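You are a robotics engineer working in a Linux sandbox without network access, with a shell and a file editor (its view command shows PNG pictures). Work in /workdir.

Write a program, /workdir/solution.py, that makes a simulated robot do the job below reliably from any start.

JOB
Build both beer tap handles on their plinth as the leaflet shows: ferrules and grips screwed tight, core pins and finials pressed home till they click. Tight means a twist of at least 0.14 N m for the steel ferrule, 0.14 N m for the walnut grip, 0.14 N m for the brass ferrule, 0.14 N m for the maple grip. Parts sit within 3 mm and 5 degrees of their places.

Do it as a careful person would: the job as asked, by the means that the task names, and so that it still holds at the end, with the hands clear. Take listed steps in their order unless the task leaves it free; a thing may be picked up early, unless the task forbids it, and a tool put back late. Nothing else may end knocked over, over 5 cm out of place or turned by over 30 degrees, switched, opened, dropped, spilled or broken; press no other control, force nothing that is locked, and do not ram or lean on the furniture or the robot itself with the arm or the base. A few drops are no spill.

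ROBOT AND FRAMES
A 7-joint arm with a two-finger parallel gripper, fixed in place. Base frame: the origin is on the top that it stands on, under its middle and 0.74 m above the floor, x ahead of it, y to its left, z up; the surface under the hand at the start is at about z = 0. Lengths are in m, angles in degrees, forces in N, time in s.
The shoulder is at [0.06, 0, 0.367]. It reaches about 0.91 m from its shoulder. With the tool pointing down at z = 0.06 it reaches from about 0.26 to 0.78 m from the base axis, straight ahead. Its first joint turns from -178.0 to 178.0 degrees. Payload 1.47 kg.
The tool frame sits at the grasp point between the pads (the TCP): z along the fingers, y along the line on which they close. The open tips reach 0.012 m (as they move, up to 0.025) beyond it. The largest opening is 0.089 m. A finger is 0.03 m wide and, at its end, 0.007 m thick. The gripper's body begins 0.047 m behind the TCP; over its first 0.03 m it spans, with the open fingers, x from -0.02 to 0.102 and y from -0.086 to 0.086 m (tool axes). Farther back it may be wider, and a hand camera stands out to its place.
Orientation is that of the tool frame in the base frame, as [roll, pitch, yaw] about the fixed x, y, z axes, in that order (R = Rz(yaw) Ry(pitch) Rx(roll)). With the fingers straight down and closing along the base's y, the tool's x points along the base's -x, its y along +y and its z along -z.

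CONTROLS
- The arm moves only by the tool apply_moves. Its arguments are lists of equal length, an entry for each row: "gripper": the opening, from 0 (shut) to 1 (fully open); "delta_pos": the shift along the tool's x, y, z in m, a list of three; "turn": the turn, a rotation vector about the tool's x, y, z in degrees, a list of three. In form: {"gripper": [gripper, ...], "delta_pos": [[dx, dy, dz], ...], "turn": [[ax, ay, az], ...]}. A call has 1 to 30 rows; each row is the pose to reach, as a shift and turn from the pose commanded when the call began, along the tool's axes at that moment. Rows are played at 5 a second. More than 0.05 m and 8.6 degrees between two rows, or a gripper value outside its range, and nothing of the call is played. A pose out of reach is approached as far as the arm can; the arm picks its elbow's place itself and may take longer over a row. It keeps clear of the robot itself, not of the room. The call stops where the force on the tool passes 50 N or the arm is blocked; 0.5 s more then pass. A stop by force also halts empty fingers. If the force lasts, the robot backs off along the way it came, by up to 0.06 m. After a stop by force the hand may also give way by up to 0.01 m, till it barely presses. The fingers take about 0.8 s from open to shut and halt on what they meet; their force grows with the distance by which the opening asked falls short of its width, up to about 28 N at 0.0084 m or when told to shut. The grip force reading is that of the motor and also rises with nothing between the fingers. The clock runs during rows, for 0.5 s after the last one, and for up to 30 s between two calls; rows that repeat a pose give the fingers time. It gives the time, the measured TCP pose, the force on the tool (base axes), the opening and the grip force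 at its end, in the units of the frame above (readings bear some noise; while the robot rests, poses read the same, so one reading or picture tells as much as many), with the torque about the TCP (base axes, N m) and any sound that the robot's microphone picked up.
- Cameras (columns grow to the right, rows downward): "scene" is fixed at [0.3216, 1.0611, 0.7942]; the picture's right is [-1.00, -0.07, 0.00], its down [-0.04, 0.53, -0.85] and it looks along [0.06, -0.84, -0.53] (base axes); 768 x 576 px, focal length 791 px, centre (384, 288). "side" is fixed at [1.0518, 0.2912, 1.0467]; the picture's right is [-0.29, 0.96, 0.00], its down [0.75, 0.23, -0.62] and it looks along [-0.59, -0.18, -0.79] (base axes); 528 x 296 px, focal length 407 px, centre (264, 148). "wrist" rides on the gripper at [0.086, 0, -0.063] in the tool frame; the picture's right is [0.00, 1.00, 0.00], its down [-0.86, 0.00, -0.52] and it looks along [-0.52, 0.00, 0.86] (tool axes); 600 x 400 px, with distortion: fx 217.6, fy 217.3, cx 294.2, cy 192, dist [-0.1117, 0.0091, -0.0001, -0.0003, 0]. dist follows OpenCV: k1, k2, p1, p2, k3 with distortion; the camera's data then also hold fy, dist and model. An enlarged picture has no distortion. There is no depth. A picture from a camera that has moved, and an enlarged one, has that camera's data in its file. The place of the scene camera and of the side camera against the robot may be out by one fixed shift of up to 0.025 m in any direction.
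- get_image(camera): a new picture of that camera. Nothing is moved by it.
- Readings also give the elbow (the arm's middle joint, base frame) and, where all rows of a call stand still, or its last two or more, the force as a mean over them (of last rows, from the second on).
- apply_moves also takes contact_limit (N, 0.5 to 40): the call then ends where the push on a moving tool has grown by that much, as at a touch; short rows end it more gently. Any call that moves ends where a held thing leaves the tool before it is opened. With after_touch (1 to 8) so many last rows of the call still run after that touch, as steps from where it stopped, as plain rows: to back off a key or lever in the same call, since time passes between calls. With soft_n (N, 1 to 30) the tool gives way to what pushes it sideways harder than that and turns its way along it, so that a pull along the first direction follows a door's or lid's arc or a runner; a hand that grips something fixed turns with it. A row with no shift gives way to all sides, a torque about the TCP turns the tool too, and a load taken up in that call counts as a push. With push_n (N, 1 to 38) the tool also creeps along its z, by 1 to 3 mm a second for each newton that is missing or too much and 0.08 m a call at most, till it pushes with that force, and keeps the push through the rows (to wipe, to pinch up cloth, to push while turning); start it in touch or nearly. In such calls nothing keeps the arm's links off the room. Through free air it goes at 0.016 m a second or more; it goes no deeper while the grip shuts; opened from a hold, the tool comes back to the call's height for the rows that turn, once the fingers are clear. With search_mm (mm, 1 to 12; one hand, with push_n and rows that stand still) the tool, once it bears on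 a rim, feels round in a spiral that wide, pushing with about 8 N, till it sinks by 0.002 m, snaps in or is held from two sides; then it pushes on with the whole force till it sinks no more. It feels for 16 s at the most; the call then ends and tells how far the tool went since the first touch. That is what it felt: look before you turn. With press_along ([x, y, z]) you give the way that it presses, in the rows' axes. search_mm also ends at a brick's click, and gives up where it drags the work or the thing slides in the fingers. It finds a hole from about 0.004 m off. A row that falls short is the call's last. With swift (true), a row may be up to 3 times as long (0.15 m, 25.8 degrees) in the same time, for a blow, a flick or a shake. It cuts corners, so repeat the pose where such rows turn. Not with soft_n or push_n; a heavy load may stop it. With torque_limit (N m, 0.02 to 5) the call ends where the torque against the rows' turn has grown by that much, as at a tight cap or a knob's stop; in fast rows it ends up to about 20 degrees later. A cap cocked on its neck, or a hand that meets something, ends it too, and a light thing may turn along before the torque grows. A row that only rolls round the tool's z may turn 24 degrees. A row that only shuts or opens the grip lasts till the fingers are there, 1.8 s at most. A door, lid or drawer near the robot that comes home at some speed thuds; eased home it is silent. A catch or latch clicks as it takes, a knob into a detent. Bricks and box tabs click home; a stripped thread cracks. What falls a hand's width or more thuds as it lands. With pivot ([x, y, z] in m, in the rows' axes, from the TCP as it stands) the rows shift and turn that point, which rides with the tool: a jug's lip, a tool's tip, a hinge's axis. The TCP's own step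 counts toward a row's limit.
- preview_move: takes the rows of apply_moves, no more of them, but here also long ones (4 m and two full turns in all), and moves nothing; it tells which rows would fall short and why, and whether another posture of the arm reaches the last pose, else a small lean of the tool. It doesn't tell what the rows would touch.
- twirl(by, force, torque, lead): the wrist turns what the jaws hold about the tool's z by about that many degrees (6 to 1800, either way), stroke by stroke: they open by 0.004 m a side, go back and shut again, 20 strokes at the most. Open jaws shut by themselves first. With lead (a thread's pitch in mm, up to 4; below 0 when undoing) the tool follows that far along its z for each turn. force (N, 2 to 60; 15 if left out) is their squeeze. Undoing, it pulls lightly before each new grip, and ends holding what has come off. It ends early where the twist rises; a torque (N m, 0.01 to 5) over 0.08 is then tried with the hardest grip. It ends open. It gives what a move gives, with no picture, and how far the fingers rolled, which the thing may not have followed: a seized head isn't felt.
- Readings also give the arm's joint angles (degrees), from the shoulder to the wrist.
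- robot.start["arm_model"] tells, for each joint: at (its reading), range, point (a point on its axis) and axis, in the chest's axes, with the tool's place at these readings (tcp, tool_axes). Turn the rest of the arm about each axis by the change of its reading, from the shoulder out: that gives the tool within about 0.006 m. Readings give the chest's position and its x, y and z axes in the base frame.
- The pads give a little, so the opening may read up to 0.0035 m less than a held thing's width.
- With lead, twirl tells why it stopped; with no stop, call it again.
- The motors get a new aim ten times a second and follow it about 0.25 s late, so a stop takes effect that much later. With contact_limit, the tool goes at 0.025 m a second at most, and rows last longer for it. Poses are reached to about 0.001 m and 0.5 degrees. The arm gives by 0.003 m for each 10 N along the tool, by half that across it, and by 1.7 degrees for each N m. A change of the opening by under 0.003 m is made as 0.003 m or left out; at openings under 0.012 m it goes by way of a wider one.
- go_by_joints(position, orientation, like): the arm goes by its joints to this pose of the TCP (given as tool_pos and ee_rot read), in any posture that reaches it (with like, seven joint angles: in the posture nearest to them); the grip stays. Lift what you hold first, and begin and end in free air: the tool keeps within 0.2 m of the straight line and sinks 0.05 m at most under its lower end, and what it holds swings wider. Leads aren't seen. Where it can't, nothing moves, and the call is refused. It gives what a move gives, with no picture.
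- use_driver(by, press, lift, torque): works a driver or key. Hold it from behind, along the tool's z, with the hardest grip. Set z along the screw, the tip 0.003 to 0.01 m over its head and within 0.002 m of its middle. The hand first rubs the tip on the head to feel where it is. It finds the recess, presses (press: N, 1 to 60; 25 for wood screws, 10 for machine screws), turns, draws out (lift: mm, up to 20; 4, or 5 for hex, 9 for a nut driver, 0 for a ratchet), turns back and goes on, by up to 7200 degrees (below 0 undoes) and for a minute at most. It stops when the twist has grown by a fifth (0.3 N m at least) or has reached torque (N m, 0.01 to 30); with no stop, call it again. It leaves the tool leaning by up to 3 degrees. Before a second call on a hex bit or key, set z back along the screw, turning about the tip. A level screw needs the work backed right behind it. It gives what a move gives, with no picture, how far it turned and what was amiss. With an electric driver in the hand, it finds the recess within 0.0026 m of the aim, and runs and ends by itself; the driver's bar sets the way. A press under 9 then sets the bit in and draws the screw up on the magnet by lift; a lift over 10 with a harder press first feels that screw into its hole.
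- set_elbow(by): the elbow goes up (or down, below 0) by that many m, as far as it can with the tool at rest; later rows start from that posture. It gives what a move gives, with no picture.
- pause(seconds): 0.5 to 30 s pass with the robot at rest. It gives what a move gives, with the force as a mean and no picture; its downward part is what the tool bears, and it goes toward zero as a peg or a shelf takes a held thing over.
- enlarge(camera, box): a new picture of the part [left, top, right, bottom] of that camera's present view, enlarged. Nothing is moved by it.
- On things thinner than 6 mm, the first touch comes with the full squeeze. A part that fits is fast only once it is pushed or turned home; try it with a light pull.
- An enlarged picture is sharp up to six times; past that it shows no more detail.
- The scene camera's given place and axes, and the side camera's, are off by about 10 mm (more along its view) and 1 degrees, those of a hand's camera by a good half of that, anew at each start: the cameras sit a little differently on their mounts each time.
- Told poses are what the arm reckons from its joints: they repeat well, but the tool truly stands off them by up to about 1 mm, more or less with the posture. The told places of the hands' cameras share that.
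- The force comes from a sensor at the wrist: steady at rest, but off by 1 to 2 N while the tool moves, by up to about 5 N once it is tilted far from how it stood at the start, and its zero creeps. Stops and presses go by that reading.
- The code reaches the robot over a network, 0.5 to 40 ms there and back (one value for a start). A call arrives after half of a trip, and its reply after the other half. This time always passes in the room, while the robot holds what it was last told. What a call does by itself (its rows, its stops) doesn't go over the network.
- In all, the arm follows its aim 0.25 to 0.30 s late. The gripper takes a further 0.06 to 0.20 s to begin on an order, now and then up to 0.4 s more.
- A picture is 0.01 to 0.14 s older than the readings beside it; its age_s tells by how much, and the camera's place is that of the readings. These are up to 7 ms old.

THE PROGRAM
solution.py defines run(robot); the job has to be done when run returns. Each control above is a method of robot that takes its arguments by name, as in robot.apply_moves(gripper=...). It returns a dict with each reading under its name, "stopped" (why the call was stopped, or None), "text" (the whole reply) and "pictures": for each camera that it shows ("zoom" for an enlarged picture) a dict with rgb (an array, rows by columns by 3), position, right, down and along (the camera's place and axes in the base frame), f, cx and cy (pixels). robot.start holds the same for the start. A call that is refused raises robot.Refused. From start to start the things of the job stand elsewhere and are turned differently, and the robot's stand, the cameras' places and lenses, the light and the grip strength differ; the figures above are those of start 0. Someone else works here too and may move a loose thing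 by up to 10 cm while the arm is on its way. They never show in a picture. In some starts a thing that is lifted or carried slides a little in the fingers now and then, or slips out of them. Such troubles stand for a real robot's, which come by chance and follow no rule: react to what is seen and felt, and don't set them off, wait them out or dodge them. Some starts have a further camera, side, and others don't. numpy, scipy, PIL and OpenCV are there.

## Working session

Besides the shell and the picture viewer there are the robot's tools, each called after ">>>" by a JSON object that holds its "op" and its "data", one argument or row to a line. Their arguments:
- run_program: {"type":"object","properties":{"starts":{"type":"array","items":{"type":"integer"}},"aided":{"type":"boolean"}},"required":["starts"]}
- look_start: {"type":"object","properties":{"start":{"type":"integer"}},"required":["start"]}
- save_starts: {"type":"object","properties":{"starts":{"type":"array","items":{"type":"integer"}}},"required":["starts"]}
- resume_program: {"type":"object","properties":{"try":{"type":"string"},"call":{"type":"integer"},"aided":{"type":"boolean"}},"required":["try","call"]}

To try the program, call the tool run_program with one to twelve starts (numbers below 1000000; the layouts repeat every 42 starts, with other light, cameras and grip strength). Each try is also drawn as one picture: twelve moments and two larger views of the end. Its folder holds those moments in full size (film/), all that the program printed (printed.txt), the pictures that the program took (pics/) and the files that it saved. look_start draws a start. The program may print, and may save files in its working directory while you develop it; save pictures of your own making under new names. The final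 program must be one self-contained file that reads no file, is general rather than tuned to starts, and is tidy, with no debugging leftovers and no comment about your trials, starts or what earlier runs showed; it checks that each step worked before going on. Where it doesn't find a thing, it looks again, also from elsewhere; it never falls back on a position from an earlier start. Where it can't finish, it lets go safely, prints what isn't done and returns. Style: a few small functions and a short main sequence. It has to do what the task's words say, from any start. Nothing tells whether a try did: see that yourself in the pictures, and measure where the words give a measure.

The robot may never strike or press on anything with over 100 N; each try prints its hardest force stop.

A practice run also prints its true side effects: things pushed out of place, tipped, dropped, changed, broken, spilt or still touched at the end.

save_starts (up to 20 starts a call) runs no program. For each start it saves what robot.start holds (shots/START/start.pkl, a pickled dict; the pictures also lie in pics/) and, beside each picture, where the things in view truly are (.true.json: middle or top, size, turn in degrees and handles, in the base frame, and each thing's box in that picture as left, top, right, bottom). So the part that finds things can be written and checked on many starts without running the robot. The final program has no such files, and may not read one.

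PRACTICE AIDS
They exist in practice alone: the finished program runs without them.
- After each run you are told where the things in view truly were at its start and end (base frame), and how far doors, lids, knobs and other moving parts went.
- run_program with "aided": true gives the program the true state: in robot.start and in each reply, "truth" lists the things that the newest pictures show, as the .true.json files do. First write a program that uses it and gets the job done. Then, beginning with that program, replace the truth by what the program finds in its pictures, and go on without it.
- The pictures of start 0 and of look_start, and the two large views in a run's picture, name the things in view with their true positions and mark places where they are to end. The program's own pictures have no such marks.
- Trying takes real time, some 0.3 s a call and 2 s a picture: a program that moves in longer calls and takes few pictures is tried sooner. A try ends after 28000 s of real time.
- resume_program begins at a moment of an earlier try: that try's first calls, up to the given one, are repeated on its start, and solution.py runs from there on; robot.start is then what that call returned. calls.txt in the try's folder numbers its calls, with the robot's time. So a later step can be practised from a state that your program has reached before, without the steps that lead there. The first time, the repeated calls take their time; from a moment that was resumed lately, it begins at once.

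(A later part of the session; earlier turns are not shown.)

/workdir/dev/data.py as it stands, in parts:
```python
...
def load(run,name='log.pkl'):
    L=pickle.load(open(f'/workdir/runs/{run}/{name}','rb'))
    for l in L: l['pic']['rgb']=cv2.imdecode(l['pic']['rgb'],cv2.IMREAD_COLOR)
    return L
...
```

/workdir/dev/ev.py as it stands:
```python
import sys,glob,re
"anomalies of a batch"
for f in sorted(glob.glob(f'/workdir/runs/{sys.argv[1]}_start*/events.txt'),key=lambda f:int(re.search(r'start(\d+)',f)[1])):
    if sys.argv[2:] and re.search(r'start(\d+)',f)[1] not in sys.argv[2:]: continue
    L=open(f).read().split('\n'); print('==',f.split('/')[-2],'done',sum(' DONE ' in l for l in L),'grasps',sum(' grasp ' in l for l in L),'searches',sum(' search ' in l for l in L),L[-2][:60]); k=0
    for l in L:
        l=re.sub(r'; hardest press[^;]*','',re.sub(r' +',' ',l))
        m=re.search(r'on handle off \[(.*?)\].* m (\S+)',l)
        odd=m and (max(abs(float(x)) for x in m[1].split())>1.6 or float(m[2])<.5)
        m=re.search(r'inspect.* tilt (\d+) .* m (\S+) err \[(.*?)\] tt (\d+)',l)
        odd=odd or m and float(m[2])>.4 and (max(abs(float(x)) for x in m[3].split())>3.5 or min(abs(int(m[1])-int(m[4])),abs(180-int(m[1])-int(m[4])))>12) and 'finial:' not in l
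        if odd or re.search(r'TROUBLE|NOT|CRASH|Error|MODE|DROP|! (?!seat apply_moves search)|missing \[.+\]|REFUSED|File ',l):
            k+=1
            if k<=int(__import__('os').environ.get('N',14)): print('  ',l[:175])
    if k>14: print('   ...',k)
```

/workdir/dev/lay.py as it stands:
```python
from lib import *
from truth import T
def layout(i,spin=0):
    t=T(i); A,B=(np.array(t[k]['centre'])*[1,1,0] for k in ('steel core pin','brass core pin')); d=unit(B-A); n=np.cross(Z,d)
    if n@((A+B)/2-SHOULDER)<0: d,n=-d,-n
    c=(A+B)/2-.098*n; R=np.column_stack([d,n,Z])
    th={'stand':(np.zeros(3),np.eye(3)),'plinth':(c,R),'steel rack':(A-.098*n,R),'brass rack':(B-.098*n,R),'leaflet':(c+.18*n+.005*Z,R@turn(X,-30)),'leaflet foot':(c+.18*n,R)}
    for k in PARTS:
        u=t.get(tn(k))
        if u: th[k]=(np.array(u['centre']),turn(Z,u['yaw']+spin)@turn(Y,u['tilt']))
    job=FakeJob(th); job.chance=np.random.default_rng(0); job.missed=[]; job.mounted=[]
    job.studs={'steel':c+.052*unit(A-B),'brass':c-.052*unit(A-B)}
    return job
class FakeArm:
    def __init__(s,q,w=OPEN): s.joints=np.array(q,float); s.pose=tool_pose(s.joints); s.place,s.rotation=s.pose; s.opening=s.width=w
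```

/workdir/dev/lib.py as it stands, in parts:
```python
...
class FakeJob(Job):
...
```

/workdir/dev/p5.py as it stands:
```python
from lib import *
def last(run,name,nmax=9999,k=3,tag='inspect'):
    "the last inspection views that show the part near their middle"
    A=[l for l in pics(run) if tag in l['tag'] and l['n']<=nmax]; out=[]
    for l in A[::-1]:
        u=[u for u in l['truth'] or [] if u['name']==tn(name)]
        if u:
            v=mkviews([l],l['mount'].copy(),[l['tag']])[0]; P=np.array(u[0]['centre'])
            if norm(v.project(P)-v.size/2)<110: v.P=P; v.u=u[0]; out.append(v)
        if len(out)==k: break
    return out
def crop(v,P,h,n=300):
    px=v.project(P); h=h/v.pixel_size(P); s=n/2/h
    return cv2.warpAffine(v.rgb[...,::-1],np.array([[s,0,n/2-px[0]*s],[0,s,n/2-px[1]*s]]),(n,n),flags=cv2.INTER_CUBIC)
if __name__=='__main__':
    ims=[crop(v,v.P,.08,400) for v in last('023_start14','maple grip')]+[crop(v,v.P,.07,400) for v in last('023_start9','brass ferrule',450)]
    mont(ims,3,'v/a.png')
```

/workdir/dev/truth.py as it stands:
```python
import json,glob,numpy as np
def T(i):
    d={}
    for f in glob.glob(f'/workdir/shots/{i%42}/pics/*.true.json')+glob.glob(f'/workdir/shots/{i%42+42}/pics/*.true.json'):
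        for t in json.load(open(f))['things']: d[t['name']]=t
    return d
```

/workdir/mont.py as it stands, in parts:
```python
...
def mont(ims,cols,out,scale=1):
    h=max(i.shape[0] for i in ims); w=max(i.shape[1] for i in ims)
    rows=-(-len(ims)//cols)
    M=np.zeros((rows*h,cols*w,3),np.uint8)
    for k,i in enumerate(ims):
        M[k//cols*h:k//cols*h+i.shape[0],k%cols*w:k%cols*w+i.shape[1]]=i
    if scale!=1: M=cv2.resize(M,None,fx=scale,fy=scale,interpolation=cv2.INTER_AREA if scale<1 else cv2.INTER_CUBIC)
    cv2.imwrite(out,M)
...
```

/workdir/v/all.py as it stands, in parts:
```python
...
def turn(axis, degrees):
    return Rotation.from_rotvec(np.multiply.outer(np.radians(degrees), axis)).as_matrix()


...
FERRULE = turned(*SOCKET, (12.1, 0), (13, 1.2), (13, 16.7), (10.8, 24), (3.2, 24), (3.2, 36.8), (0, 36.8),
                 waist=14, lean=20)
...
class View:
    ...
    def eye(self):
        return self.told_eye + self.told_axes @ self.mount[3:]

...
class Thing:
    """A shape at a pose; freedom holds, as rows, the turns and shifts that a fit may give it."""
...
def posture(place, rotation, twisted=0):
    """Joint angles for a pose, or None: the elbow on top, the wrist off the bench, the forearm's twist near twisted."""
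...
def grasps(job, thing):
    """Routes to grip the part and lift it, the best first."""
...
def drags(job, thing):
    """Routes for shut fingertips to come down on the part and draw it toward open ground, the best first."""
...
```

>>> {"op": "run_program", "data": {
  "starts": [22,4,7,8,11,15,16],
  "aided": true
}}

```text
start 22: the program ran to its end; ended at 1532 s after 791 calls; force stops 0; side effects: none; picture: runs/030_start22/film.png
truly, at the start (base frame, m): red collar middle [0.329, -0.186, 0.008], turned 3.0 degrees; white collar middle [0.214, -0.223, 0.006], turned 132.0 degrees; wooden barrel middle [0.124, -0.294, 0.021], turned 63.0 degrees; black collar middle [0.452, -0.68, 0.006], turned -25.0 degrees; blue collar middle [0.41, -0.52, 0.006], turned -88.0 degrees; wooden hop cone middle [0.155, -0.472, 0.033], turned 77.0 degrees; steel ferrule middle [0.317, -0.07, 0.027], turned -179.0 degrees; walnut grip middle [0.437, -0.28, 0.016], turned 70.0 degrees; steel core pin middle [0.378, -0.08, 0.063], turned 85.0 degrees; steel finial middle [0.248, 0.017, 0.015], turned 143.0 degrees; brass ferrule middle [0.383, -0.225, 0.013], turned 103.0 degrees; maple grip middle [0.454, -0.444, 0.016], turned 10.0 degrees; brass core pin middle [0.329, -0.548, 0.063], turned 77.0 degrees; brass finial middle [0.365, -0.312, 0.016], turned -75.0 degrees; barrel handle rack middle [0.28, -0.072, 0.02], turned -95.0 degrees; tap handle leaflet middle [0.582, -0.316, 0.133], turned -89.0 degrees
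truly, at the end (base frame, m): red collar middle [0.307, -0.268, 0.116], turned -125.0 degrees; white collar middle [0.307, -0.268, 0.17], turned 146.0 degrees; wooden barrel middle [0.307, -0.268, 0.143], turned 88.0 degrees; black collar middle [0.307, -0.372, 0.116], turned -5.0 degrees; blue collar middle [0.307, -0.372, 0.17], turned -84.0 degrees; wooden hop cone middle [0.307, -0.372, 0.143], turned 106.0 degrees; steel ferrule middle [0.307, -0.268, 0.043], turned 17.0 degrees; walnut grip middle [0.307, -0.268, 0.079], turned -165.0 degrees; steel core pin middle [0.307, -0.268, 0.141], turned 50.0 degrees; steel finial middle [0.307, -0.268, 0.191], turned 11.0 degrees; brass ferrule middle [0.307, -0.372, 0.043], turned -156.0 degrees; maple grip middle [0.307, -0.372, 0.079], turned 100.0 degrees; brass core pin middle [0.307, -0.372, 0.141], turned 80.0 degrees; brass finial middle [0.307, -0.371, 0.193], turned -120.0 degrees; hop handle rack middle [0.233, -0.527, 0.02], turned -103.0 degrees
Both tap handles are built.

start 4: the program ran to its end; ended at 1625 s after 775 calls; force stops 0; side effects: tap figure b is still touched; picture: runs/030_start4/film.png
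truly, at the start (base frame, m): red collar middle [0.419, 0.107, 0.019], turned -165.0 degrees; white collar middle [0.344, 0.049, 0.006], turned -84.0 degrees; wooden barrel middle [0.339, -0.219, 0.021], turned 41.0 degrees; black collar middle [0.148, -0.387, 0.017], turned 99.0 degrees; blue collar middle [0.465, -0.103, 0.006], turned 61.0 degrees; wooden hop cone middle [0.267, -0.026, 0.021], turned -45.0 degrees; steel ferrule middle [0.614, 0.023, 0.027], turned -20.0 degrees; walnut grip middle [0.482, 0.053, 0.029], turned -41.0 degrees; steel core pin middle [0.569, 0.003, 0.063], turned 45.0 degrees; steel finial middle [0.617, 0.107, 0.015], turned 6.0 degrees; brass ferrule middle [0.41, 0.003, 0.013], turned -155.0 degrees; maple grip middle [0.066, -0.316, 0.015], turned 166.0 degrees; brass core pin middle [0.211, -0.344, 0.063], turned 33.0 degrees; brass finial middle [0.079, -0.208, 0.028], turned 33.0 degrees; barrel handle rack middle [0.5, 0.073, 0.02], turned -135.0 degrees; tap handle leaflet middle [0.542, -0.266, 0.133], turned -137.0 degrees
truly, at the end (base frame, m): red collar middle [0.381, -0.053, 0.116], turned 172.0 degrees; white collar middle [0.344, 0.049, 0.006], turned -84.0 degrees; wooden barrel middle [0.382, -0.053, 0.143], turned 67.0 degrees; black collar middle [0.308, -0.127, 0.116], turned -148.0 degrees; blue collar middle [0.465, -0.103, 0.006], turned 61.0 degrees; wooden hop cone middle [0.522, -0.143, 0.281], turned -74.0 degrees; steel ferrule middle [0.381, -0.053, 0.043], turned 136.0 degrees; walnut grip middle [0.381, -0.053, 0.079], turned 75.0 degrees; steel core pin middle [0.381, -0.053, 0.142], turned 36.0 degrees; steel finial middle [0.617, 0.107, 0.015], turned 6.0 degrees; brass ferrule middle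 [0.308, -0.127, 0.043], turned -81.0 degrees; maple grip middle [0.308, -0.127, 0.079], turned 164.0 degrees; brass core pin middle [0.307, -0.127, 0.141], turned 75.0 degrees; brass finial middle [0.079, -0.208, 0.028], turned 33.0 degrees; tap handle leaflet middle [0.542, -0.266, 0.133], turned -137.0 degrees; barrel handle rack middle [0.5, 0.073, 0.02], turned -135.0 degrees
Stopped: row 1 steps farther than a row can; nothing moved. Not done: hop cone, white collar, blue collar, steel finial, brass finial

start 7: the program ran to its end; ended at 2892 s after 1838 calls; force stops 0; side effects: none; picture: runs/030_start7/film.png
truly, at the start (base frame, m): red collar middle [0.481, 0.414, 0.006], turned -153.0 degrees; white collar middle [0.124, 0.487, 0.02], turned -10.0 degrees; wooden barrel middle [0.227, 0.282, 0.021], turned -69.0 degrees; black collar middle [0.218, -0.172, 0.006], turned -79.0 degrees; blue collar middle [0.207, 0.086, 0.006], turned -75.0 degrees; wooden hop cone middle [0.188, 0.161, 0.021], turned -118.0 degrees; steel ferrule middle [0.14, 0.283, 0.013], turned 48.0 degrees; walnut grip middle [0.206, 0.375, 0.03], turned 161.0 degrees; steel core pin middle [0.318, 0.4, 0.063], turned 71.0 degrees; steel finial middle [0.26, 0.558, 0.015], turned -46.0 degrees; brass ferrule middle [0.36, -0.148, 0.013], turned -107.0 degrees; maple grip middle [0.362, 0.08, 0.015], turned 11.0 degrees; brass core pin middle [0.4, -0.045, 0.063], turned 90.0 degrees; brass finial middle [0.29, 0.066, 0.019], turned -106.0 degrees; tap handle leaflet middle [0.565, 0.129, 0.133], turned -85.0 degrees; barrel handle rack middle [0.225, 0.432, 0.02], turned -109.0 degrees
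truly, at the end (base frame, m): red collar middle [0.481, 0.414, 0.006], turned -153.0 degrees; white collar middle [0.107, 0.487, 0.014], turned 1.0 degrees; wooden barrel middle [0.227, 0.282, 0.021], turned -69.0 degrees; black collar middle [0.218, -0.172, 0.006], turned -79.0 degrees; blue collar middle [0.207, 0.086, 0.006], turned -75.0 degrees; wooden hop cone middle [0.188, 0.161, 0.021], turned -118.0 degrees; steel ferrule middle [-0.077, 0.205, 0.013], turned -142.0 degrees; walnut grip middle [0.207, 0.378, 0.03], turned 95.0 degrees; steel core pin middle [0.318, 0.4, 0.063], turned 71.0 degrees; steel finial middle [0.26, 0.558, 0.015], turned -46.0 degrees; brass ferrule middle [0.36, -0.148, 0.013], turned -107.0 degrees; maple grip middle [0.362, 0.08, 0.015], turned 11.0 degrees; brass core pin middle [0.398, -0.048, 0.063], turned 92.0 degrees; brass finial middle [0.29, 0.066, 0.019], turned -106.0 degrees; tap handle leaflet middle [0.565, 0.129, 0.133], turned -85.0 degrees; barrel handle rack middle [0.225, 0.432, 0.02], turned -109.0 degrees
steel ferrule: it slipped; trying again
steel ferrule: no way to get the hand there; trying again
steel ferrule: no way to get the hand there; trying again
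steel ferrule: it was not found; trying again
steel ferrule: it was not found; trying again
steel ferrule: it was not found; trying again
steel ferrule: it was not found; trying again
steel ferrule: it was not found; trying again
Stopped: the steel ferrule could not be fitted. Not done: steel ferrule, brass ferrule, walnut grip, maple grip, steel pin, brass pin, red collar, black collar, barrel, hop cone, white collar, blue collar, steel finial, brass finial

start 8: the program ran to its end; ended at 2007 s after 1059 calls; force stops 0; side effects: none; picture: runs/030_start8/film.png
truly, at the start (base frame, m): red collar middle [0.648, 0.133, 0.006], turned 109.0 degrees; white collar middle [0.272, 0.089, 0.006], turned 5.0 degrees; wooden barrel middle [0.465, -0.115, 0.021], turned 91.0 degrees; black collar middle [0.134, -0.413, 0.006], turned -143.0 degrees; blue collar middle [0.288, -0.013, 0.006], turned -19.0 degrees; wooden hop cone middle [0.233, -0.086, 0.021], turned 160.0 degrees; steel ferrule middle [0.421, 0.026, 0.013], turned -39.0 degrees; walnut grip middle [0.357, 0.031, 0.016], turned -162.0 degrees; steel core pin middle [0.569, 0.003, 0.063], turned 45.0 degrees; steel finial middle [0.525, 0.177, 0.015], turned -75.0 degrees; brass ferrule middle [0.258, -0.358, 0.013], turned -44.0 degrees; maple grip middle [0.261, -0.268, 0.03], turned -56.0 degrees; brass core pin middle [0.251, -0.315, 0.063], turned 45.0 degrees; brass finial middle [0.337, -0.26, 0.016], turned -145.0 degrees; barrel handle rack middle [0.5, 0.073, 0.02], turned -135.0 degrees
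truly, at the end (base frame, m): red collar middle [0.382, -0.053, 0.116], turned -47.0 degrees; white collar middle [0.382, -0.054, 0.17], turned -24.0 degrees; wooden barrel middle [0.381, -0.054, 0.143], turned 94.0 degrees; black collar middle [0.307, -0.127, 0.116], turned -70.0 degrees; blue collar middle [0.307, -0.127, 0.17], turned -59.0 degrees; wooden hop cone middle [0.307, -0.127, 0.143], turned -77.0 degrees; steel ferrule middle [0.381, -0.053, 0.043], turned 72.0 degrees; walnut grip middle [0.381, -0.053, 0.079], turned 67.0 degrees; steel core pin middle [0.382, -0.054, 0.141], turned 55.0 degrees; steel finial middle [0.382, -0.054, 0.191], turned -138.0 degrees; brass ferrule middle [0.308, -0.127, 0.043], turned -173.0 degrees; maple grip middle [0.308, -0.127, 0.079], turned 46.0 degrees; brass core pin middle [0.307, -0.127, 0.141], turned 80.0 degrees; brass finial middle [0.307, -0.128, 0.193], turned 170.0 degrees; hop handle rack middle [0.182, -0.245, 0.02], turned -135.0 degrees; tap handle leaflet middle [0.539, -0.27, 0.133], turned -137.0 degrees
brass ferrule: it slipped; trying again
walnut grip: it slipped; trying again
red collar: it slipped; trying again
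barrel: it slipped; trying again
Both tap handles are built.

start 11: the program ran to its end; ended at 1978 s after 1079 calls; force stops 0; side effects: none; picture: runs/030_start11/film.png
truly, at the start (base frame, m): red collar middle [0.34, 0.029, 0.006], turned -40.0 degrees; white collar middle [0.672, 0.134, 0.006], turned -104.0 degrees; wooden barrel middle [0.221, -0.016, 0.021], turned 60.0 degrees; black collar middle [0.27, -0.055, 0.006], turned 38.0 degrees; blue collar middle [0.394, -0.198, 0.006], turned 25.0 degrees; wooden hop cone middle [0.273, -0.373, 0.021], turned 153.0 degrees; steel ferrule middle [0.36, 0.145, 0.013], turned 140.0 degrees; walnut grip middle [0.463, 0.082, 0.029], turned 23.0 degrees; steel core pin middle [0.569, 0.003, 0.063], turned 45.0 degrees; steel finial middle [0.497, -0.044, 0.015], turned -106.0 degrees; brass ferrule middle [0.347, -0.229, 0.013], turned -44.0 degrees; maple grip middle [0.17, -0.398, 0.016], turned -101.0 degrees; brass core pin middle [0.251, -0.315, 0.063], turned 45.0 degrees; brass finial middle [0.246, -0.231, 0.03], turned 172.0 degrees; tap handle leaflet middle [0.542, -0.273, 0.133], turned -136.0 degrees; barrel handle rack middle [0.5, 0.073, 0.02], turned -135.0 degrees
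truly, at the end (base frame, m): red collar middle [0.381, -0.053, 0.116], turned -57.0 degrees; white collar middle [0.381, -0.052, 0.17], turned -124.0 degrees; wooden barrel middle [0.381, -0.053, 0.143], turned 36.0 degrees; black collar middle [0.308, -0.126, 0.116], turned -99.0 degrees; blue collar middle [0.308, -0.126, 0.17], turned -13.0 degrees; wooden hop cone middle [0.308, -0.126, 0.143], turned 174.0 degrees; steel ferrule middle [0.381, -0.053, 0.043], turned 93.0 degrees; walnut grip middle [0.381, -0.053, 0.079], turned 111.0 degrees; steel core pin middle [0.381, -0.053, 0.141], turned 36.0 degrees; steel finial middle [0.381, -0.052, 0.191], turned 14.0 degrees; brass ferrule middle [0.308, -0.127, 0.043], turned 105.0 degrees; maple grip middle [0.308, -0.127, 0.079], turned 62.0 degrees; brass finial middle [0.308, -0.126, 0.193], turned -162.0 degrees; barrel handle rack middle [0.5, 0.073, 0.02], turned -135.0 degrees; tap handle leaflet middle [0.542, -0.273, 0.133], turned -136.0 degrees
steel ferrule: it slipped; trying again
steel finial: it slipped; trying again
steel finial: it slipped; trying again
Both tap handles are built.

start 15: the program ran to its end; ended at 1566 s after 762 calls; force stops 0; side effects: none; picture: runs/030_start15/film.png
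truly, at the start (base frame, m): red collar middle [0.06, 0.369, 0.006], turned 168.0 degrees; white collar middle [0.491, 0.44, 0.006], turned -69.0 degrees; wooden barrel middle [0.439, 0.2, 0.021], turned 62.0 degrees; black collar middle [0.207, 0.04, 0.006], turned -44.0 degrees; blue collar middle [0.187, 0.208, 0.006], turned -164.0 degrees; wooden hop cone middle [0.37, 0.126, 0.021], turned -104.0 degrees; steel ferrule middle [0.368, 0.331, 0.013], turned 163.0 degrees; walnut grip middle [0.16, 0.106, 0.016], turned -78.0 degrees; steel core pin middle [0.397, 0.418, 0.063], turned 92.0 degrees; steel finial middle [0.348, 0.536, 0.015], turned 39.0 degrees; brass ferrule middle [0.414, -0.13, 0.027], turned 25.0 degrees; maple grip middle [0.224, 0.168, 0.016], turned -166.0 degrees; brass core pin middle [0.405, -0.075, 0.063], turned 93.0 degrees; brass finial middle [0.457, 0.0, 0.014], turned 92.0 degrees; tap handle leaflet middle [0.576, 0.18, 0.133], turned -90.0 degrees; hop handle rack middle [0.307, -0.081, 0.02], turned -87.0 degrees
truly, at the end (base frame, m): red collar middle [0.307, 0.232, 0.116], turned 124.0 degrees; white collar middle [0.307, 0.232, 0.17], turned -122.0 degrees; wooden barrel middle [0.307, 0.232, 0.143], turned -37.0 degrees; black collar middle [0.307, 0.128, 0.116], turned -38.0 degrees; blue collar middle [0.307, 0.128, 0.17], turned 162.0 degrees; wooden hop cone middle [0.307, 0.128, 0.143], turned -62.0 degrees; steel ferrule middle [0.307, 0.232, 0.043], turned -135.0 degrees; walnut grip middle [0.307, 0.232, 0.079], turned -128.0 degrees; steel core pin middle [0.307, 0.232, 0.141], turned 87.0 degrees; steel finial middle [0.307, 0.231, 0.191], turned 24.0 degrees; brass ferrule middle [0.307, 0.128, 0.043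], turned 167.0 degrees; maple grip middle [0.307, 0.128, 0.079], turned 78.0 degrees; brass finial middle [0.308, 0.127, 0.193], turned -19.0 degrees; tap handle leaflet middle [0.576, 0.18, 0.133], turned -90.0 degrees; hop handle rack middle [0.307, -0.081, 0.02], turned -87.0 degrees
Both tap handles are built.

start 16: the program ran to its end; ended at 1496 s after 765 calls; force stops 0; side effects: none; picture: runs/030_start16/film.png
truly, at the start (base frame, m): red collar middle [0.329, 0.419, 0.006], turned 60.0 degrees; white collar middle [0.349, 0.213, 0.006], turned -173.0 degrees; wooden barrel middle [0.229, 0.129, 0.021], turned 18.0 degrees; black collar middle [0.5, 0.419, 0.006], turned 144.0 degrees; blue collar middle [0.44, 0.402, 0.006], turned 93.0 degrees; wooden hop cone middle [0.613, 0.156, 0.033], turned 174.0 degrees; steel ferrule middle [0.354, 0.134, 0.013], turned -124.0 degrees; walnut grip middle [0.17, 0.147, 0.016], turned -49.0 degrees; steel core pin middle [0.195, 0.42, 0.063], turned -174.0 degrees; steel finial middle [0.069, 0.359, 0.015], turned -149.0 degrees; brass ferrule middle [0.538, 0.355, 0.013], turned 101.0 degrees; maple grip middle [0.465, 0.225, 0.016], turned -96.0 degrees; brass core pin middle [0.67, 0.337, 0.063], turned 174.0 degrees; brass finial middle [0.713, 0.327, 0.03], turned -118.0 degrees; barrel handle rack middle [0.205, 0.322, 0.02], turned 6.0 degrees; hop handle rack middle [0.659, 0.24, 0.02], turned -6.0 degrees
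truly, at the end (base frame, m): red collar middle [0.368, 0.307, 0.116], turned 67.0 degrees; white collar middle [0.367, 0.307, 0.17], turned -141.0 degrees; wooden barrel middle [0.368, 0.307, 0.143], turned 28.0 degrees; black collar middle [0.472, 0.307, 0.116], turned 140.0 degrees; blue collar middle [0.472, 0.307, 0.17], turned 80.0 degrees; wooden hop cone middle [0.472, 0.307, 0.143], turned -160.0 degrees; steel ferrule middle [0.368, 0.307, 0.043], turned -93.0 degrees; walnut grip middle [0.368, 0.307, 0.079], turned 164.0 degrees; steel core pin middle [0.368, 0.307, 0.141], turned 159.0 degrees; steel finial middle [0.367, 0.308, 0.191], turned 173.0 degrees; brass ferrule middle [0.472, 0.307, 0.043], turned -93.0 degrees; maple grip middle [0.472, 0.307, 0.079], turned -103.0 degrees; brass core pin middle [0.472, 0.307, 0.141], turned -173.0 degrees; brass finial middle [0.472, 0.307, 0.193], turned -80.0 degrees; barrel handle rack middle [0.205, 0.322, 0.02], turned 6.0 degrees
Both tap handles are built.
```

```bash
cd /workdir; N=8 python3 dev/ev.py 030 4 22 15 16; tail -12 runs/030_start4/log.txt | cut -c1-260; echo; sed -n '/stock taken/,$p' runs/030_start7/events.txt | head -40 | cut -c1-200
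```

```text
== 030_start4 done 9 grasps 17 searches 3 775 END mem 365 cpu 297 t 1624.9
   175 NOT still there steel ferrule
   262 TROUBLE in enter no way to get the hand there
   268 DRAGGED NOT graspable brass ferrule at [410.1 2.5 11.9] tilt 89 sc 0.57 m 0.56 err [-1.9 -4.5 -1.1] tt 90 to [ 0.4397 -0.0083 0.0119]
   599 on handle off [-2.8 0.7 1.6] steel pin at [378.5 -52.2 142.6] tilt 0 sc 0.50 m 0.64 err [-1.5 0.8 0.6] tt 2
   615 on handle off [-3. 0.4 1.2] steel pin at [378.3 -52.4 142.2] tilt 0 sc 0.51 m 0.65 err [-1.7 0.6 0.2] tt 2
   773 ! seat apply_moves out of reach, approached as far as the arm can: row 2 (row 2: joint 3, 5 at its end (1 is at the shoulder); short by 0.01 m and 3.0 degrees)
   774 774 seat apply_moves REFUSED [] row 1 steps farther than a row can; nothing moved
   775 ! apply_moves out of reach, approached as far as the arm can: row 2 (row 2: joint 3, 5 at its end (1 is at the shoulder); short by 0.027 m and 0.0 degrees)
== 030_start15 done 14 grasps 22 searches 5 762 END mem 360 cpu 216 t 1565.5
   485 on handle off [-1.8 -0.9 0.1] brass pin at [305.6 126.4 141.1] tilt 0 sc 0.58 m 0.71 err [-0.4 -0.6 0.1] tt 2
   761 MODE straightened steel finial off [ 0.7 -0.3 0.2]
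   761 MODE straightened brass finial off [ 1.1 -0.3 0.9]
== 030_start16 done 14 grasps 19 searches 5 765 END mem 360 cpu 202 t 1495.6
   445 on handle off [-2.3 -1.2 0.8] steel pin at [364.7 305.6 141.8] tilt 0 sc 0.56 m 0.70 err [-2.3 -0.4 -0.2] tt 1
   493 on handle off [-1.8 -0.5 0.3] brass pin at [469.3 306.1 141.3] tilt 0 sc 0.61 m 0.72 err [-1.7 -0.9 -0.7] tt 1
   689 on handle off [-1.7 -0.3 0.1] steel finial at [365.4 306.5 190.7] tilt 0 sc 0.74 m 0.72 err [-1.6 -0.5 -0.3] tt 1
   764 MODE straightened steel finial off [-1.1 1. 0.1]
   764 MODE straightened brass finial off [-0.1 0.5 1. ]
== 030_start22 done 14 grasps 19 searches 2 791 END mem 401 cpu 257 t 1532.4
   790 MODE straightened steel finial off [ 0.6 -0.2 1.1]
   790 MODE straightened brass finial off [0.4 0.4 1.5]
766 take/close_on mv15 {'contact_limit': 4}  t 1611.4 [0.2676, -0.0246, 0.03] [179.8, -0.1, 24.0] F [0.3, 0.6, 0.0] Tz -0.02 q [18, 24, -36, 172, -51, -18, 9] w 0.0573 | 
767 take/close_on mv1   t 1613.2 [0.2677, -0.0247, 0.0301] [179.8, -0.2, 24.0] F [0.7, 0.4, 1.3] Tz -0.03 q [18, 24, -36, 172, -51, -18, 9] w 0.0399 | 
768 take mv5   t 1615.2 [0.2672, -0.0266, 0.1045] [-179.6, 0.0, 23.9] F [0.0, 0.4, -0.5] Tz -0.02 q [51, 19, -73, 157, -133, -25, 91] w 0.0399 | 
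769 seat mv7   t 1618.0 [0.2667, -0.0243, 0.3497] [-180.0, 0.1, 24.0] F [0.0, 0.9, -0.4] Tz -0.03 q [102, 39, -137, 137, -154, -75, 107] w 0.0399 | 
770 seat go_by_joints REFUSED [-27, -40, 0, 147, 0, 73, 0] it found no way there; nothing moved
772 seat mv20   t 1622.9 [0.5158, -0.1303, 0.2428] [166.3, -34.8, 8.6] F [-0.2, 0.8, -0.4] Tz -0.11 q [150, -5, -167, 126, -176, -12, 155] w 0.0399 | 
773 seat mv20   t 1623.9 [0.5168, -0.1413, 0.2437] [166.1, -35.5, 6.8] F [-0.1, 0.3, -0.5] Tz -0.08 q [155, -5, -173, 126, -176, -11, 155] w 0.0399 | out of reach, approached as far as the arm can: row 2 (row 2: joint 3, 5 at its end (1 is at the shoulder); sh
##   ! seat apply_moves  out of reach, approached as far as the arm can: row 2 (row 2: joint 3, 5 at its end (1 is at the shoulder); short by 0.01 m and 3.0 degrees)
## 774 seat apply_moves REFUSED [] row 1 steps farther than a row can; nothing moved
775  mv3   t 1624.9 [0.5171, -0.1414, 0.2888] [166.1, -35.5, 6.9] F [-0.5, 0.5, -0.5] Tz -0.08 q [154, -2, -172, 123, -176, -18, 156] w 0.0399 | out of reach, approached as far as the arm can: row 2 (row 2: joint 3, 5 at its end (1 is at the shoulder); short b
##   !  apply_moves  out of reach, approached as far as the arm can: row 2 (row 2: joint 3, 5 at its end (1 is at the shoulder); short by 0.027 m and 0.0 degrees)
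## END mem 365 cpu 297 t 1624.9

146 stock taken t=251.9 missing []
149 grasp steel ferrule cost 2.9 fits 0 pitch 82 w 26+16 tilt -6 side 0 roll -26 in hand [ 0.  0. 15.]
157   ! set_down apply_moves  stopped in row 15: the held thing left the tool
157 TROUBLE in enter it slipped
157 TROUBLE in set_down it slipped
165 NOT seen on handle
171 inspect steel ferrule: steel ferrule at [120.1 285.7  18.4] tilt 0 sc 0.04 m 0.03 err [197.1  80.7   5.4] tt 90
217 inspect steel ferrule: steel ferrule at [290.   66.1  20.4] tilt 0 sc 0.32 m 0.00 err [ 367.  -138.9    7.4] tt 90
223 inspect steel ferrule: steel ferrule at [311.9 304.4  15.9] tilt 110 sc 0.23 m 0.22 err [388.9  99.4   2.9] tt 90
223 TROUBLE in inspect no place to look from
229 inspect steel ferrule: steel ferrule at [ 360.7 -147.4   12.8] tilt 90 sc 0.67 m 0.00 err [ 437.7 -352.4   -0.2] tt 90
235 inspect steel ferrule: steel ferrule at [261.5 562.5  24.5] tilt 23 sc 0.34 m 0.00 err [338.5 357.5  11.5] tt 90
235 TROUBLE in inspect no place to look from
235 stock taken t=396.5 missing ['steel ferrule']
241 inspect brass ferrule: brass ferrule at [ 361.1 -147.5   14. ] tilt 90 sc 0.66 m 0.64 err [1.1 0.5 1. ] tt 90
247 inspect walnut grip: walnut grip at [206.4 375.8  29.6] tilt 85 sc 0.78 m 0.78 err [ 0.4  0.8 -0.4] tt 85
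253 inspect maple grip: maple grip at [363.2  80.7  15.9] tilt 86 sc 0.78 m 0.77 err [1.2 0.7 0.9] tt 85
259 inspect steel pin: steel pin at [318.6 401.1  62.6] tilt 0 sc 0.56 m 0.71 err [ 0.6  1.1 -0.4] tt 0
265 inspect brass pin: brass pin at [400.7 -44.2  61.3] tilt 0 sc 0.52 m 0.66 err [ 0.7  0.8 -1.7] tt 0
271 inspect red collar: red collar at [481.8 414.5   5.9] tilt 0 sc 0.85 m 0.85 err [ 0.8  0.5 -0.1] tt 0
277 inspect black collar: black collar at [ 217.8 -170.2    5.7] tilt 0 sc 0.84 m 0.83 err [-0.2  1.8 -0.3] tt 0
283 inspect barrel: barrel at [227.5 282.7  21.4] tilt 0 sc 0.84 m 0.83 err [0.5 0.7 0.4] tt 0
289 inspect hop cone: hop cone at [188.6 162.5  21.4] tilt 0 sc 0.70 m 0.67 err [0.6 1.5 0.4] tt 0
295 inspect white collar: white collar at [124.9 487.5  20.9] tilt 0 sc 0.80 m 0.80 err [0.9 0.5 0.9] tt 0
301 inspect blue collar: blue collar at [207.3  87.1   5.8] tilt 0 sc 0.78 m 0.77 err [ 0.3  1.1 -0.2] tt 0
307 inspect steel finial: steel finial at [261.2 558.5  15.8] tilt 0 sc 0.56 m 0.56 err [1.2 0.5 0.8] tt 141
313 inspect brass finial: brass finial at [290.5  66.4  19.2] tilt 17 sc 0.70 m 0.68 err [0.5 0.4 0.2] tt 16
367 inspect steel ferrule: steel ferrule at [-73.1 218.4  14.3] tilt 97 sc 0.29 m 0.27 err [ 3.9 13.4  1.3] tt 90
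373 inspect steel ferrule: steel ferrule at [-88.7 204.3  10.2] tilt 58 sc 0.37 m 0.19 err [-11.7  -0.7  -2.8] tt 90
379 inspect steel ferrule: steel ferrule at [228.8 283.5  24.6] tilt 45 sc 0.29 m 0.00 err [305.8  78.5  11.6] tt 90
385 inspect steel ferrule: steel ferrule at [230.  286.2  42.4] tilt 46 sc 0.36 m -1.97 err [307.   81.2  29.4] tt 90
391 inspect steel ferrule: steel ferrule at [330.   60.9  20.6] tilt 62 sc 0.30 m 0.30 err [ 407.  -144.1    7.6] tt 90
399 inspect steel ferrule: steel ferrule at [ 361.  -147.5   12.9] tilt 89 sc 0.66 m 0.00 err [ 438.  -352.5   -0.1] tt 90
405 inspect steel ferrule: steel ferrule at [191.  141.6  15.6] tilt 134 sc 0.25 m -2.28 err [268.  -63.4   2.6] tt 90
411 inspect steel ferrule: steel ferrule at [-55.  228.2  16.3] tilt 132 sc 0.20 m 0.17 err [22.  23.2  3.3] tt 90
411 stock taken t=663.7 missing []
411 TROUBLE in enter no way to get the hand there
417 DRAGGED NOT graspable steel ferrule at [330.   60.9  20.6] tilt 62 sc 0.30 m 0.30 err [ 407.  -144.1    7.6] tt 90 to [0.3058 0.0406 0.0206]
424 inspect steel ferrule: steel ferrule at [291.5  60.5  15.8] tilt 70 sc 0.19 m 0.00 err [ 368.5 -144.5    2.8] tt 90
471 inspect steel ferrule: steel ferrule at [290.   66.4  20.1] tilt 0 sc 0.33 m 0.00 err [ 367.  -138.6    7.1] tt 90
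```

View /workdir/runs/030_start7/film.png

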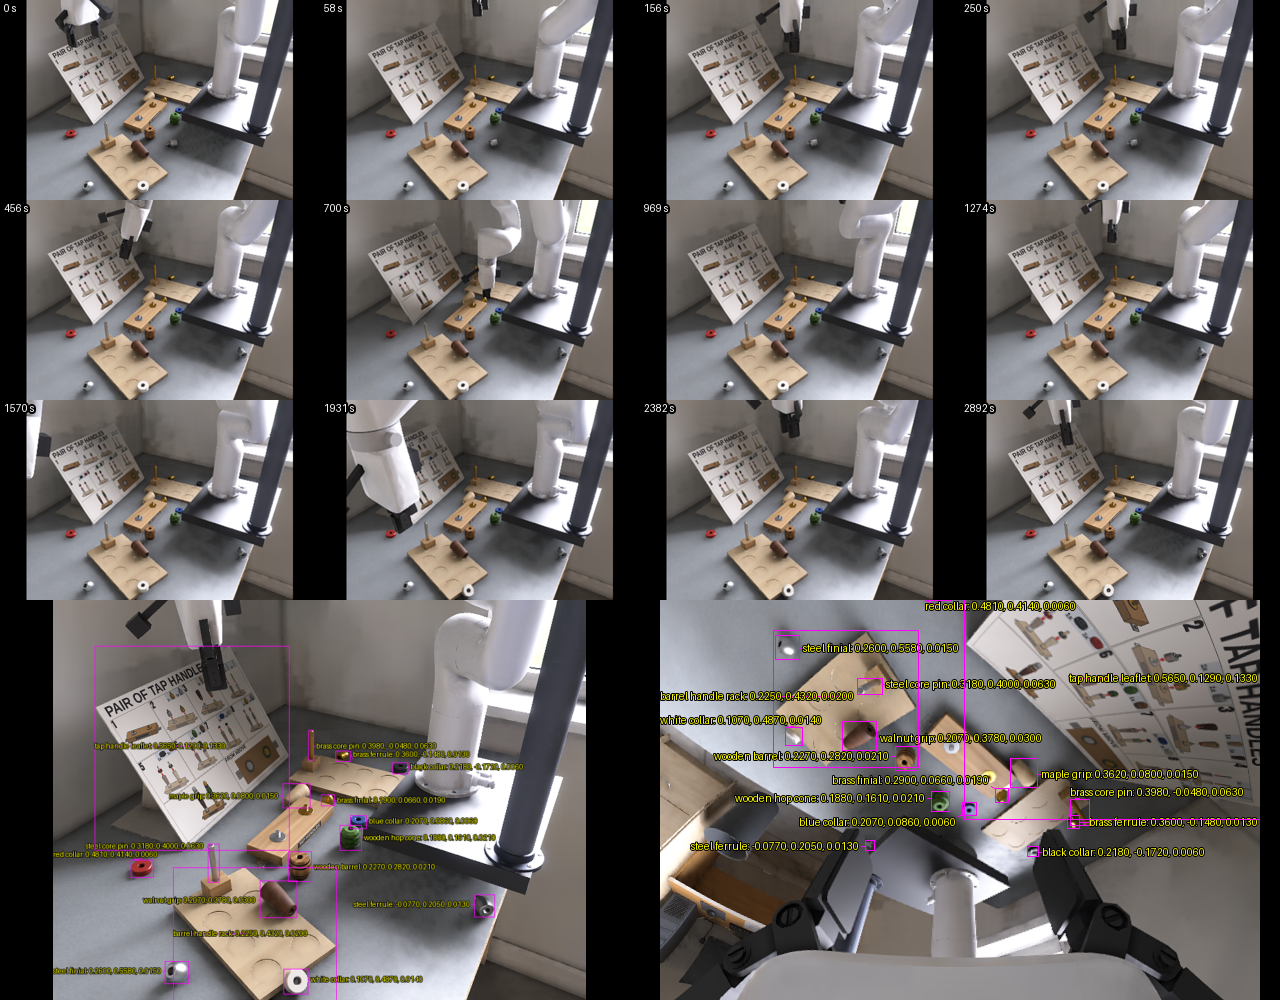

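```bash
cd /workdir && cat > v/e12.py <<'E'
import sys; sys.path.insert(0,'dev')
from p5 import *
from lay import FakeArm
s=pickle.load(open('shots/7/start.pkl','rb')); print([j['range'] for j in s['arm_model']['joints']] if isinstance(s['arm_model'],dict) and 'joints' in s['arm_model'] else str(s['arm_model'])[:1500])
V=last('030_start7','steel ferrule',374,6); mont([crop(v,v.P,.07,300) for v in V],6,'v/a.png'); print([v.eye.round(2) for v in V])
l=V[0].l; job=FakeJob(l['things']); job.missed=[]; job.chance=np.random.default_rng(0); job.studs=l['studs']; job.mounted=[]
for h in range(0,360,45):
    t=job.things['steel ferrule']=Thing('steel ferrule',FERRULE,np.array([-.077,.205,.013]),turn(Z,h)@turn(Y,90))
    r=next(grasps(job,t),None); d=next(drags(job,t),None)
    print(h,r and (round(r.cost,1),np.round(posture(*r.poses[1]))),d and round(d.cost,1))
E
python3 v/e12.py; grep -n "left the tool" -B6 runs/030_start7/log.txt | head -12 | cut -c1-230
```

```text
{'at': [38.38, 2.85, 6.18, 109.03, -0.31, 68.15, -135.34], 'range': [[-175.0, 175.0], [-116.0, 118.0], [-175.0, 175.0], [-3.0, 181.0], [-175.0, 175.0], [-95.0, 178.0], [-175.0, 175.0]], 'point': [[0.06, 0.0, 0.0], [0.06, 0.0, 0.0], [0.0714, 0.009, 0.2927], [0.1088, 0.0458, 0.2901], [0.3556, 0.2893, 0.2345], [0.3556, 0.2893, 0.2345], [0.4096, 0.3427, 0.1375]], 'axis': [[0.0, 0.0, 1.0], [-0.6209, 0.7839, 0.0], [0.0389, 0.0308, 0.9988], [-0.7015, 0.7126, 0.0053], [0.66, 0.6525, -0.3723], [-0.703, 0.7112, 0.0004], [-0.0004, 0.0001, -1.0]], 'slides': [False, False, False, False, False, False, False], 'tcp': [0.4096, 0.3427, -0.0123], 'tool_axes': [[-1.0, -0.0002, 0.0004], [-0.0002, 1.0, 0.0001], [-0.0004, 0.0001, -1.0]]}
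[array([0.1 , 0.34, 0.39]), array([0.05, 0.34, 0.39]), array([0.08, 0.34, 0.39]), array([0.07, 0.34, 0.39]), array([0.03, 0.38, 0.38]), array([0.13, 0.34, 0.39])]
0 None None
45 None None
90 None None
135 None None
180 None None
225 None None
270 None None
315 None None
167-150 enlarge take/still_there
168-151 take/close_on mv1   t 258.3 [0.1452, 0.2887, 0.0745] [-180.0, 5.3, 47.8] F [0.5, 0.0, 0.5] Tz -0.01 q [75, 10, -1, 158, 9, 17, 17] w 0.042 | 
169-152 take/close_on mv16 {'contact_limit': 4}  t 262.1 [0.1413, 0.2849, 0.0293] [-179.9, 5.9, 47.8] F [0.3, 0.0, 0.3] Tz 0.01 q [70, 21, 4, 157, 10, 7, 16] w 0.042 | 
170-153 take/close_on mv1   t 263.2 [0.1412, 0.2845, 0.0295] [179.7, 6.0, 47.9] F [-0.2, -0.5, 1.0] Tz 0.01 q [71, 21, 3, 157, 9, 8, 17] w 0.026 | 
171-154 take mv5   t 264.9 [0.1458, 0.2888, 0.104] [-179.7, 5.8, 47.4] F [0.7, 0.2, -0.5] Tz -0.01 q [71, 3, 2, 159, 6, 24, 19] w 0.026 | 
172-155 set_down go_by_joints REFUSED [102, 44, 0, 114, -31, 83, 168] it found no way there; nothing moved
173:157 set_down mv20   t 268.5 [0.1057, 0.285, 0.0701] [142.4, -23.6, -1.2] F [0.3, 0.4, 0.5] Tz -0.03 q [98, 30, -5, 130, -16, 62, 114] w 0.0 | stopped in row 15: the held thing left the tool
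174:##   ! set_down apply_moves  stopped in row 15: the held thing left the tool
```

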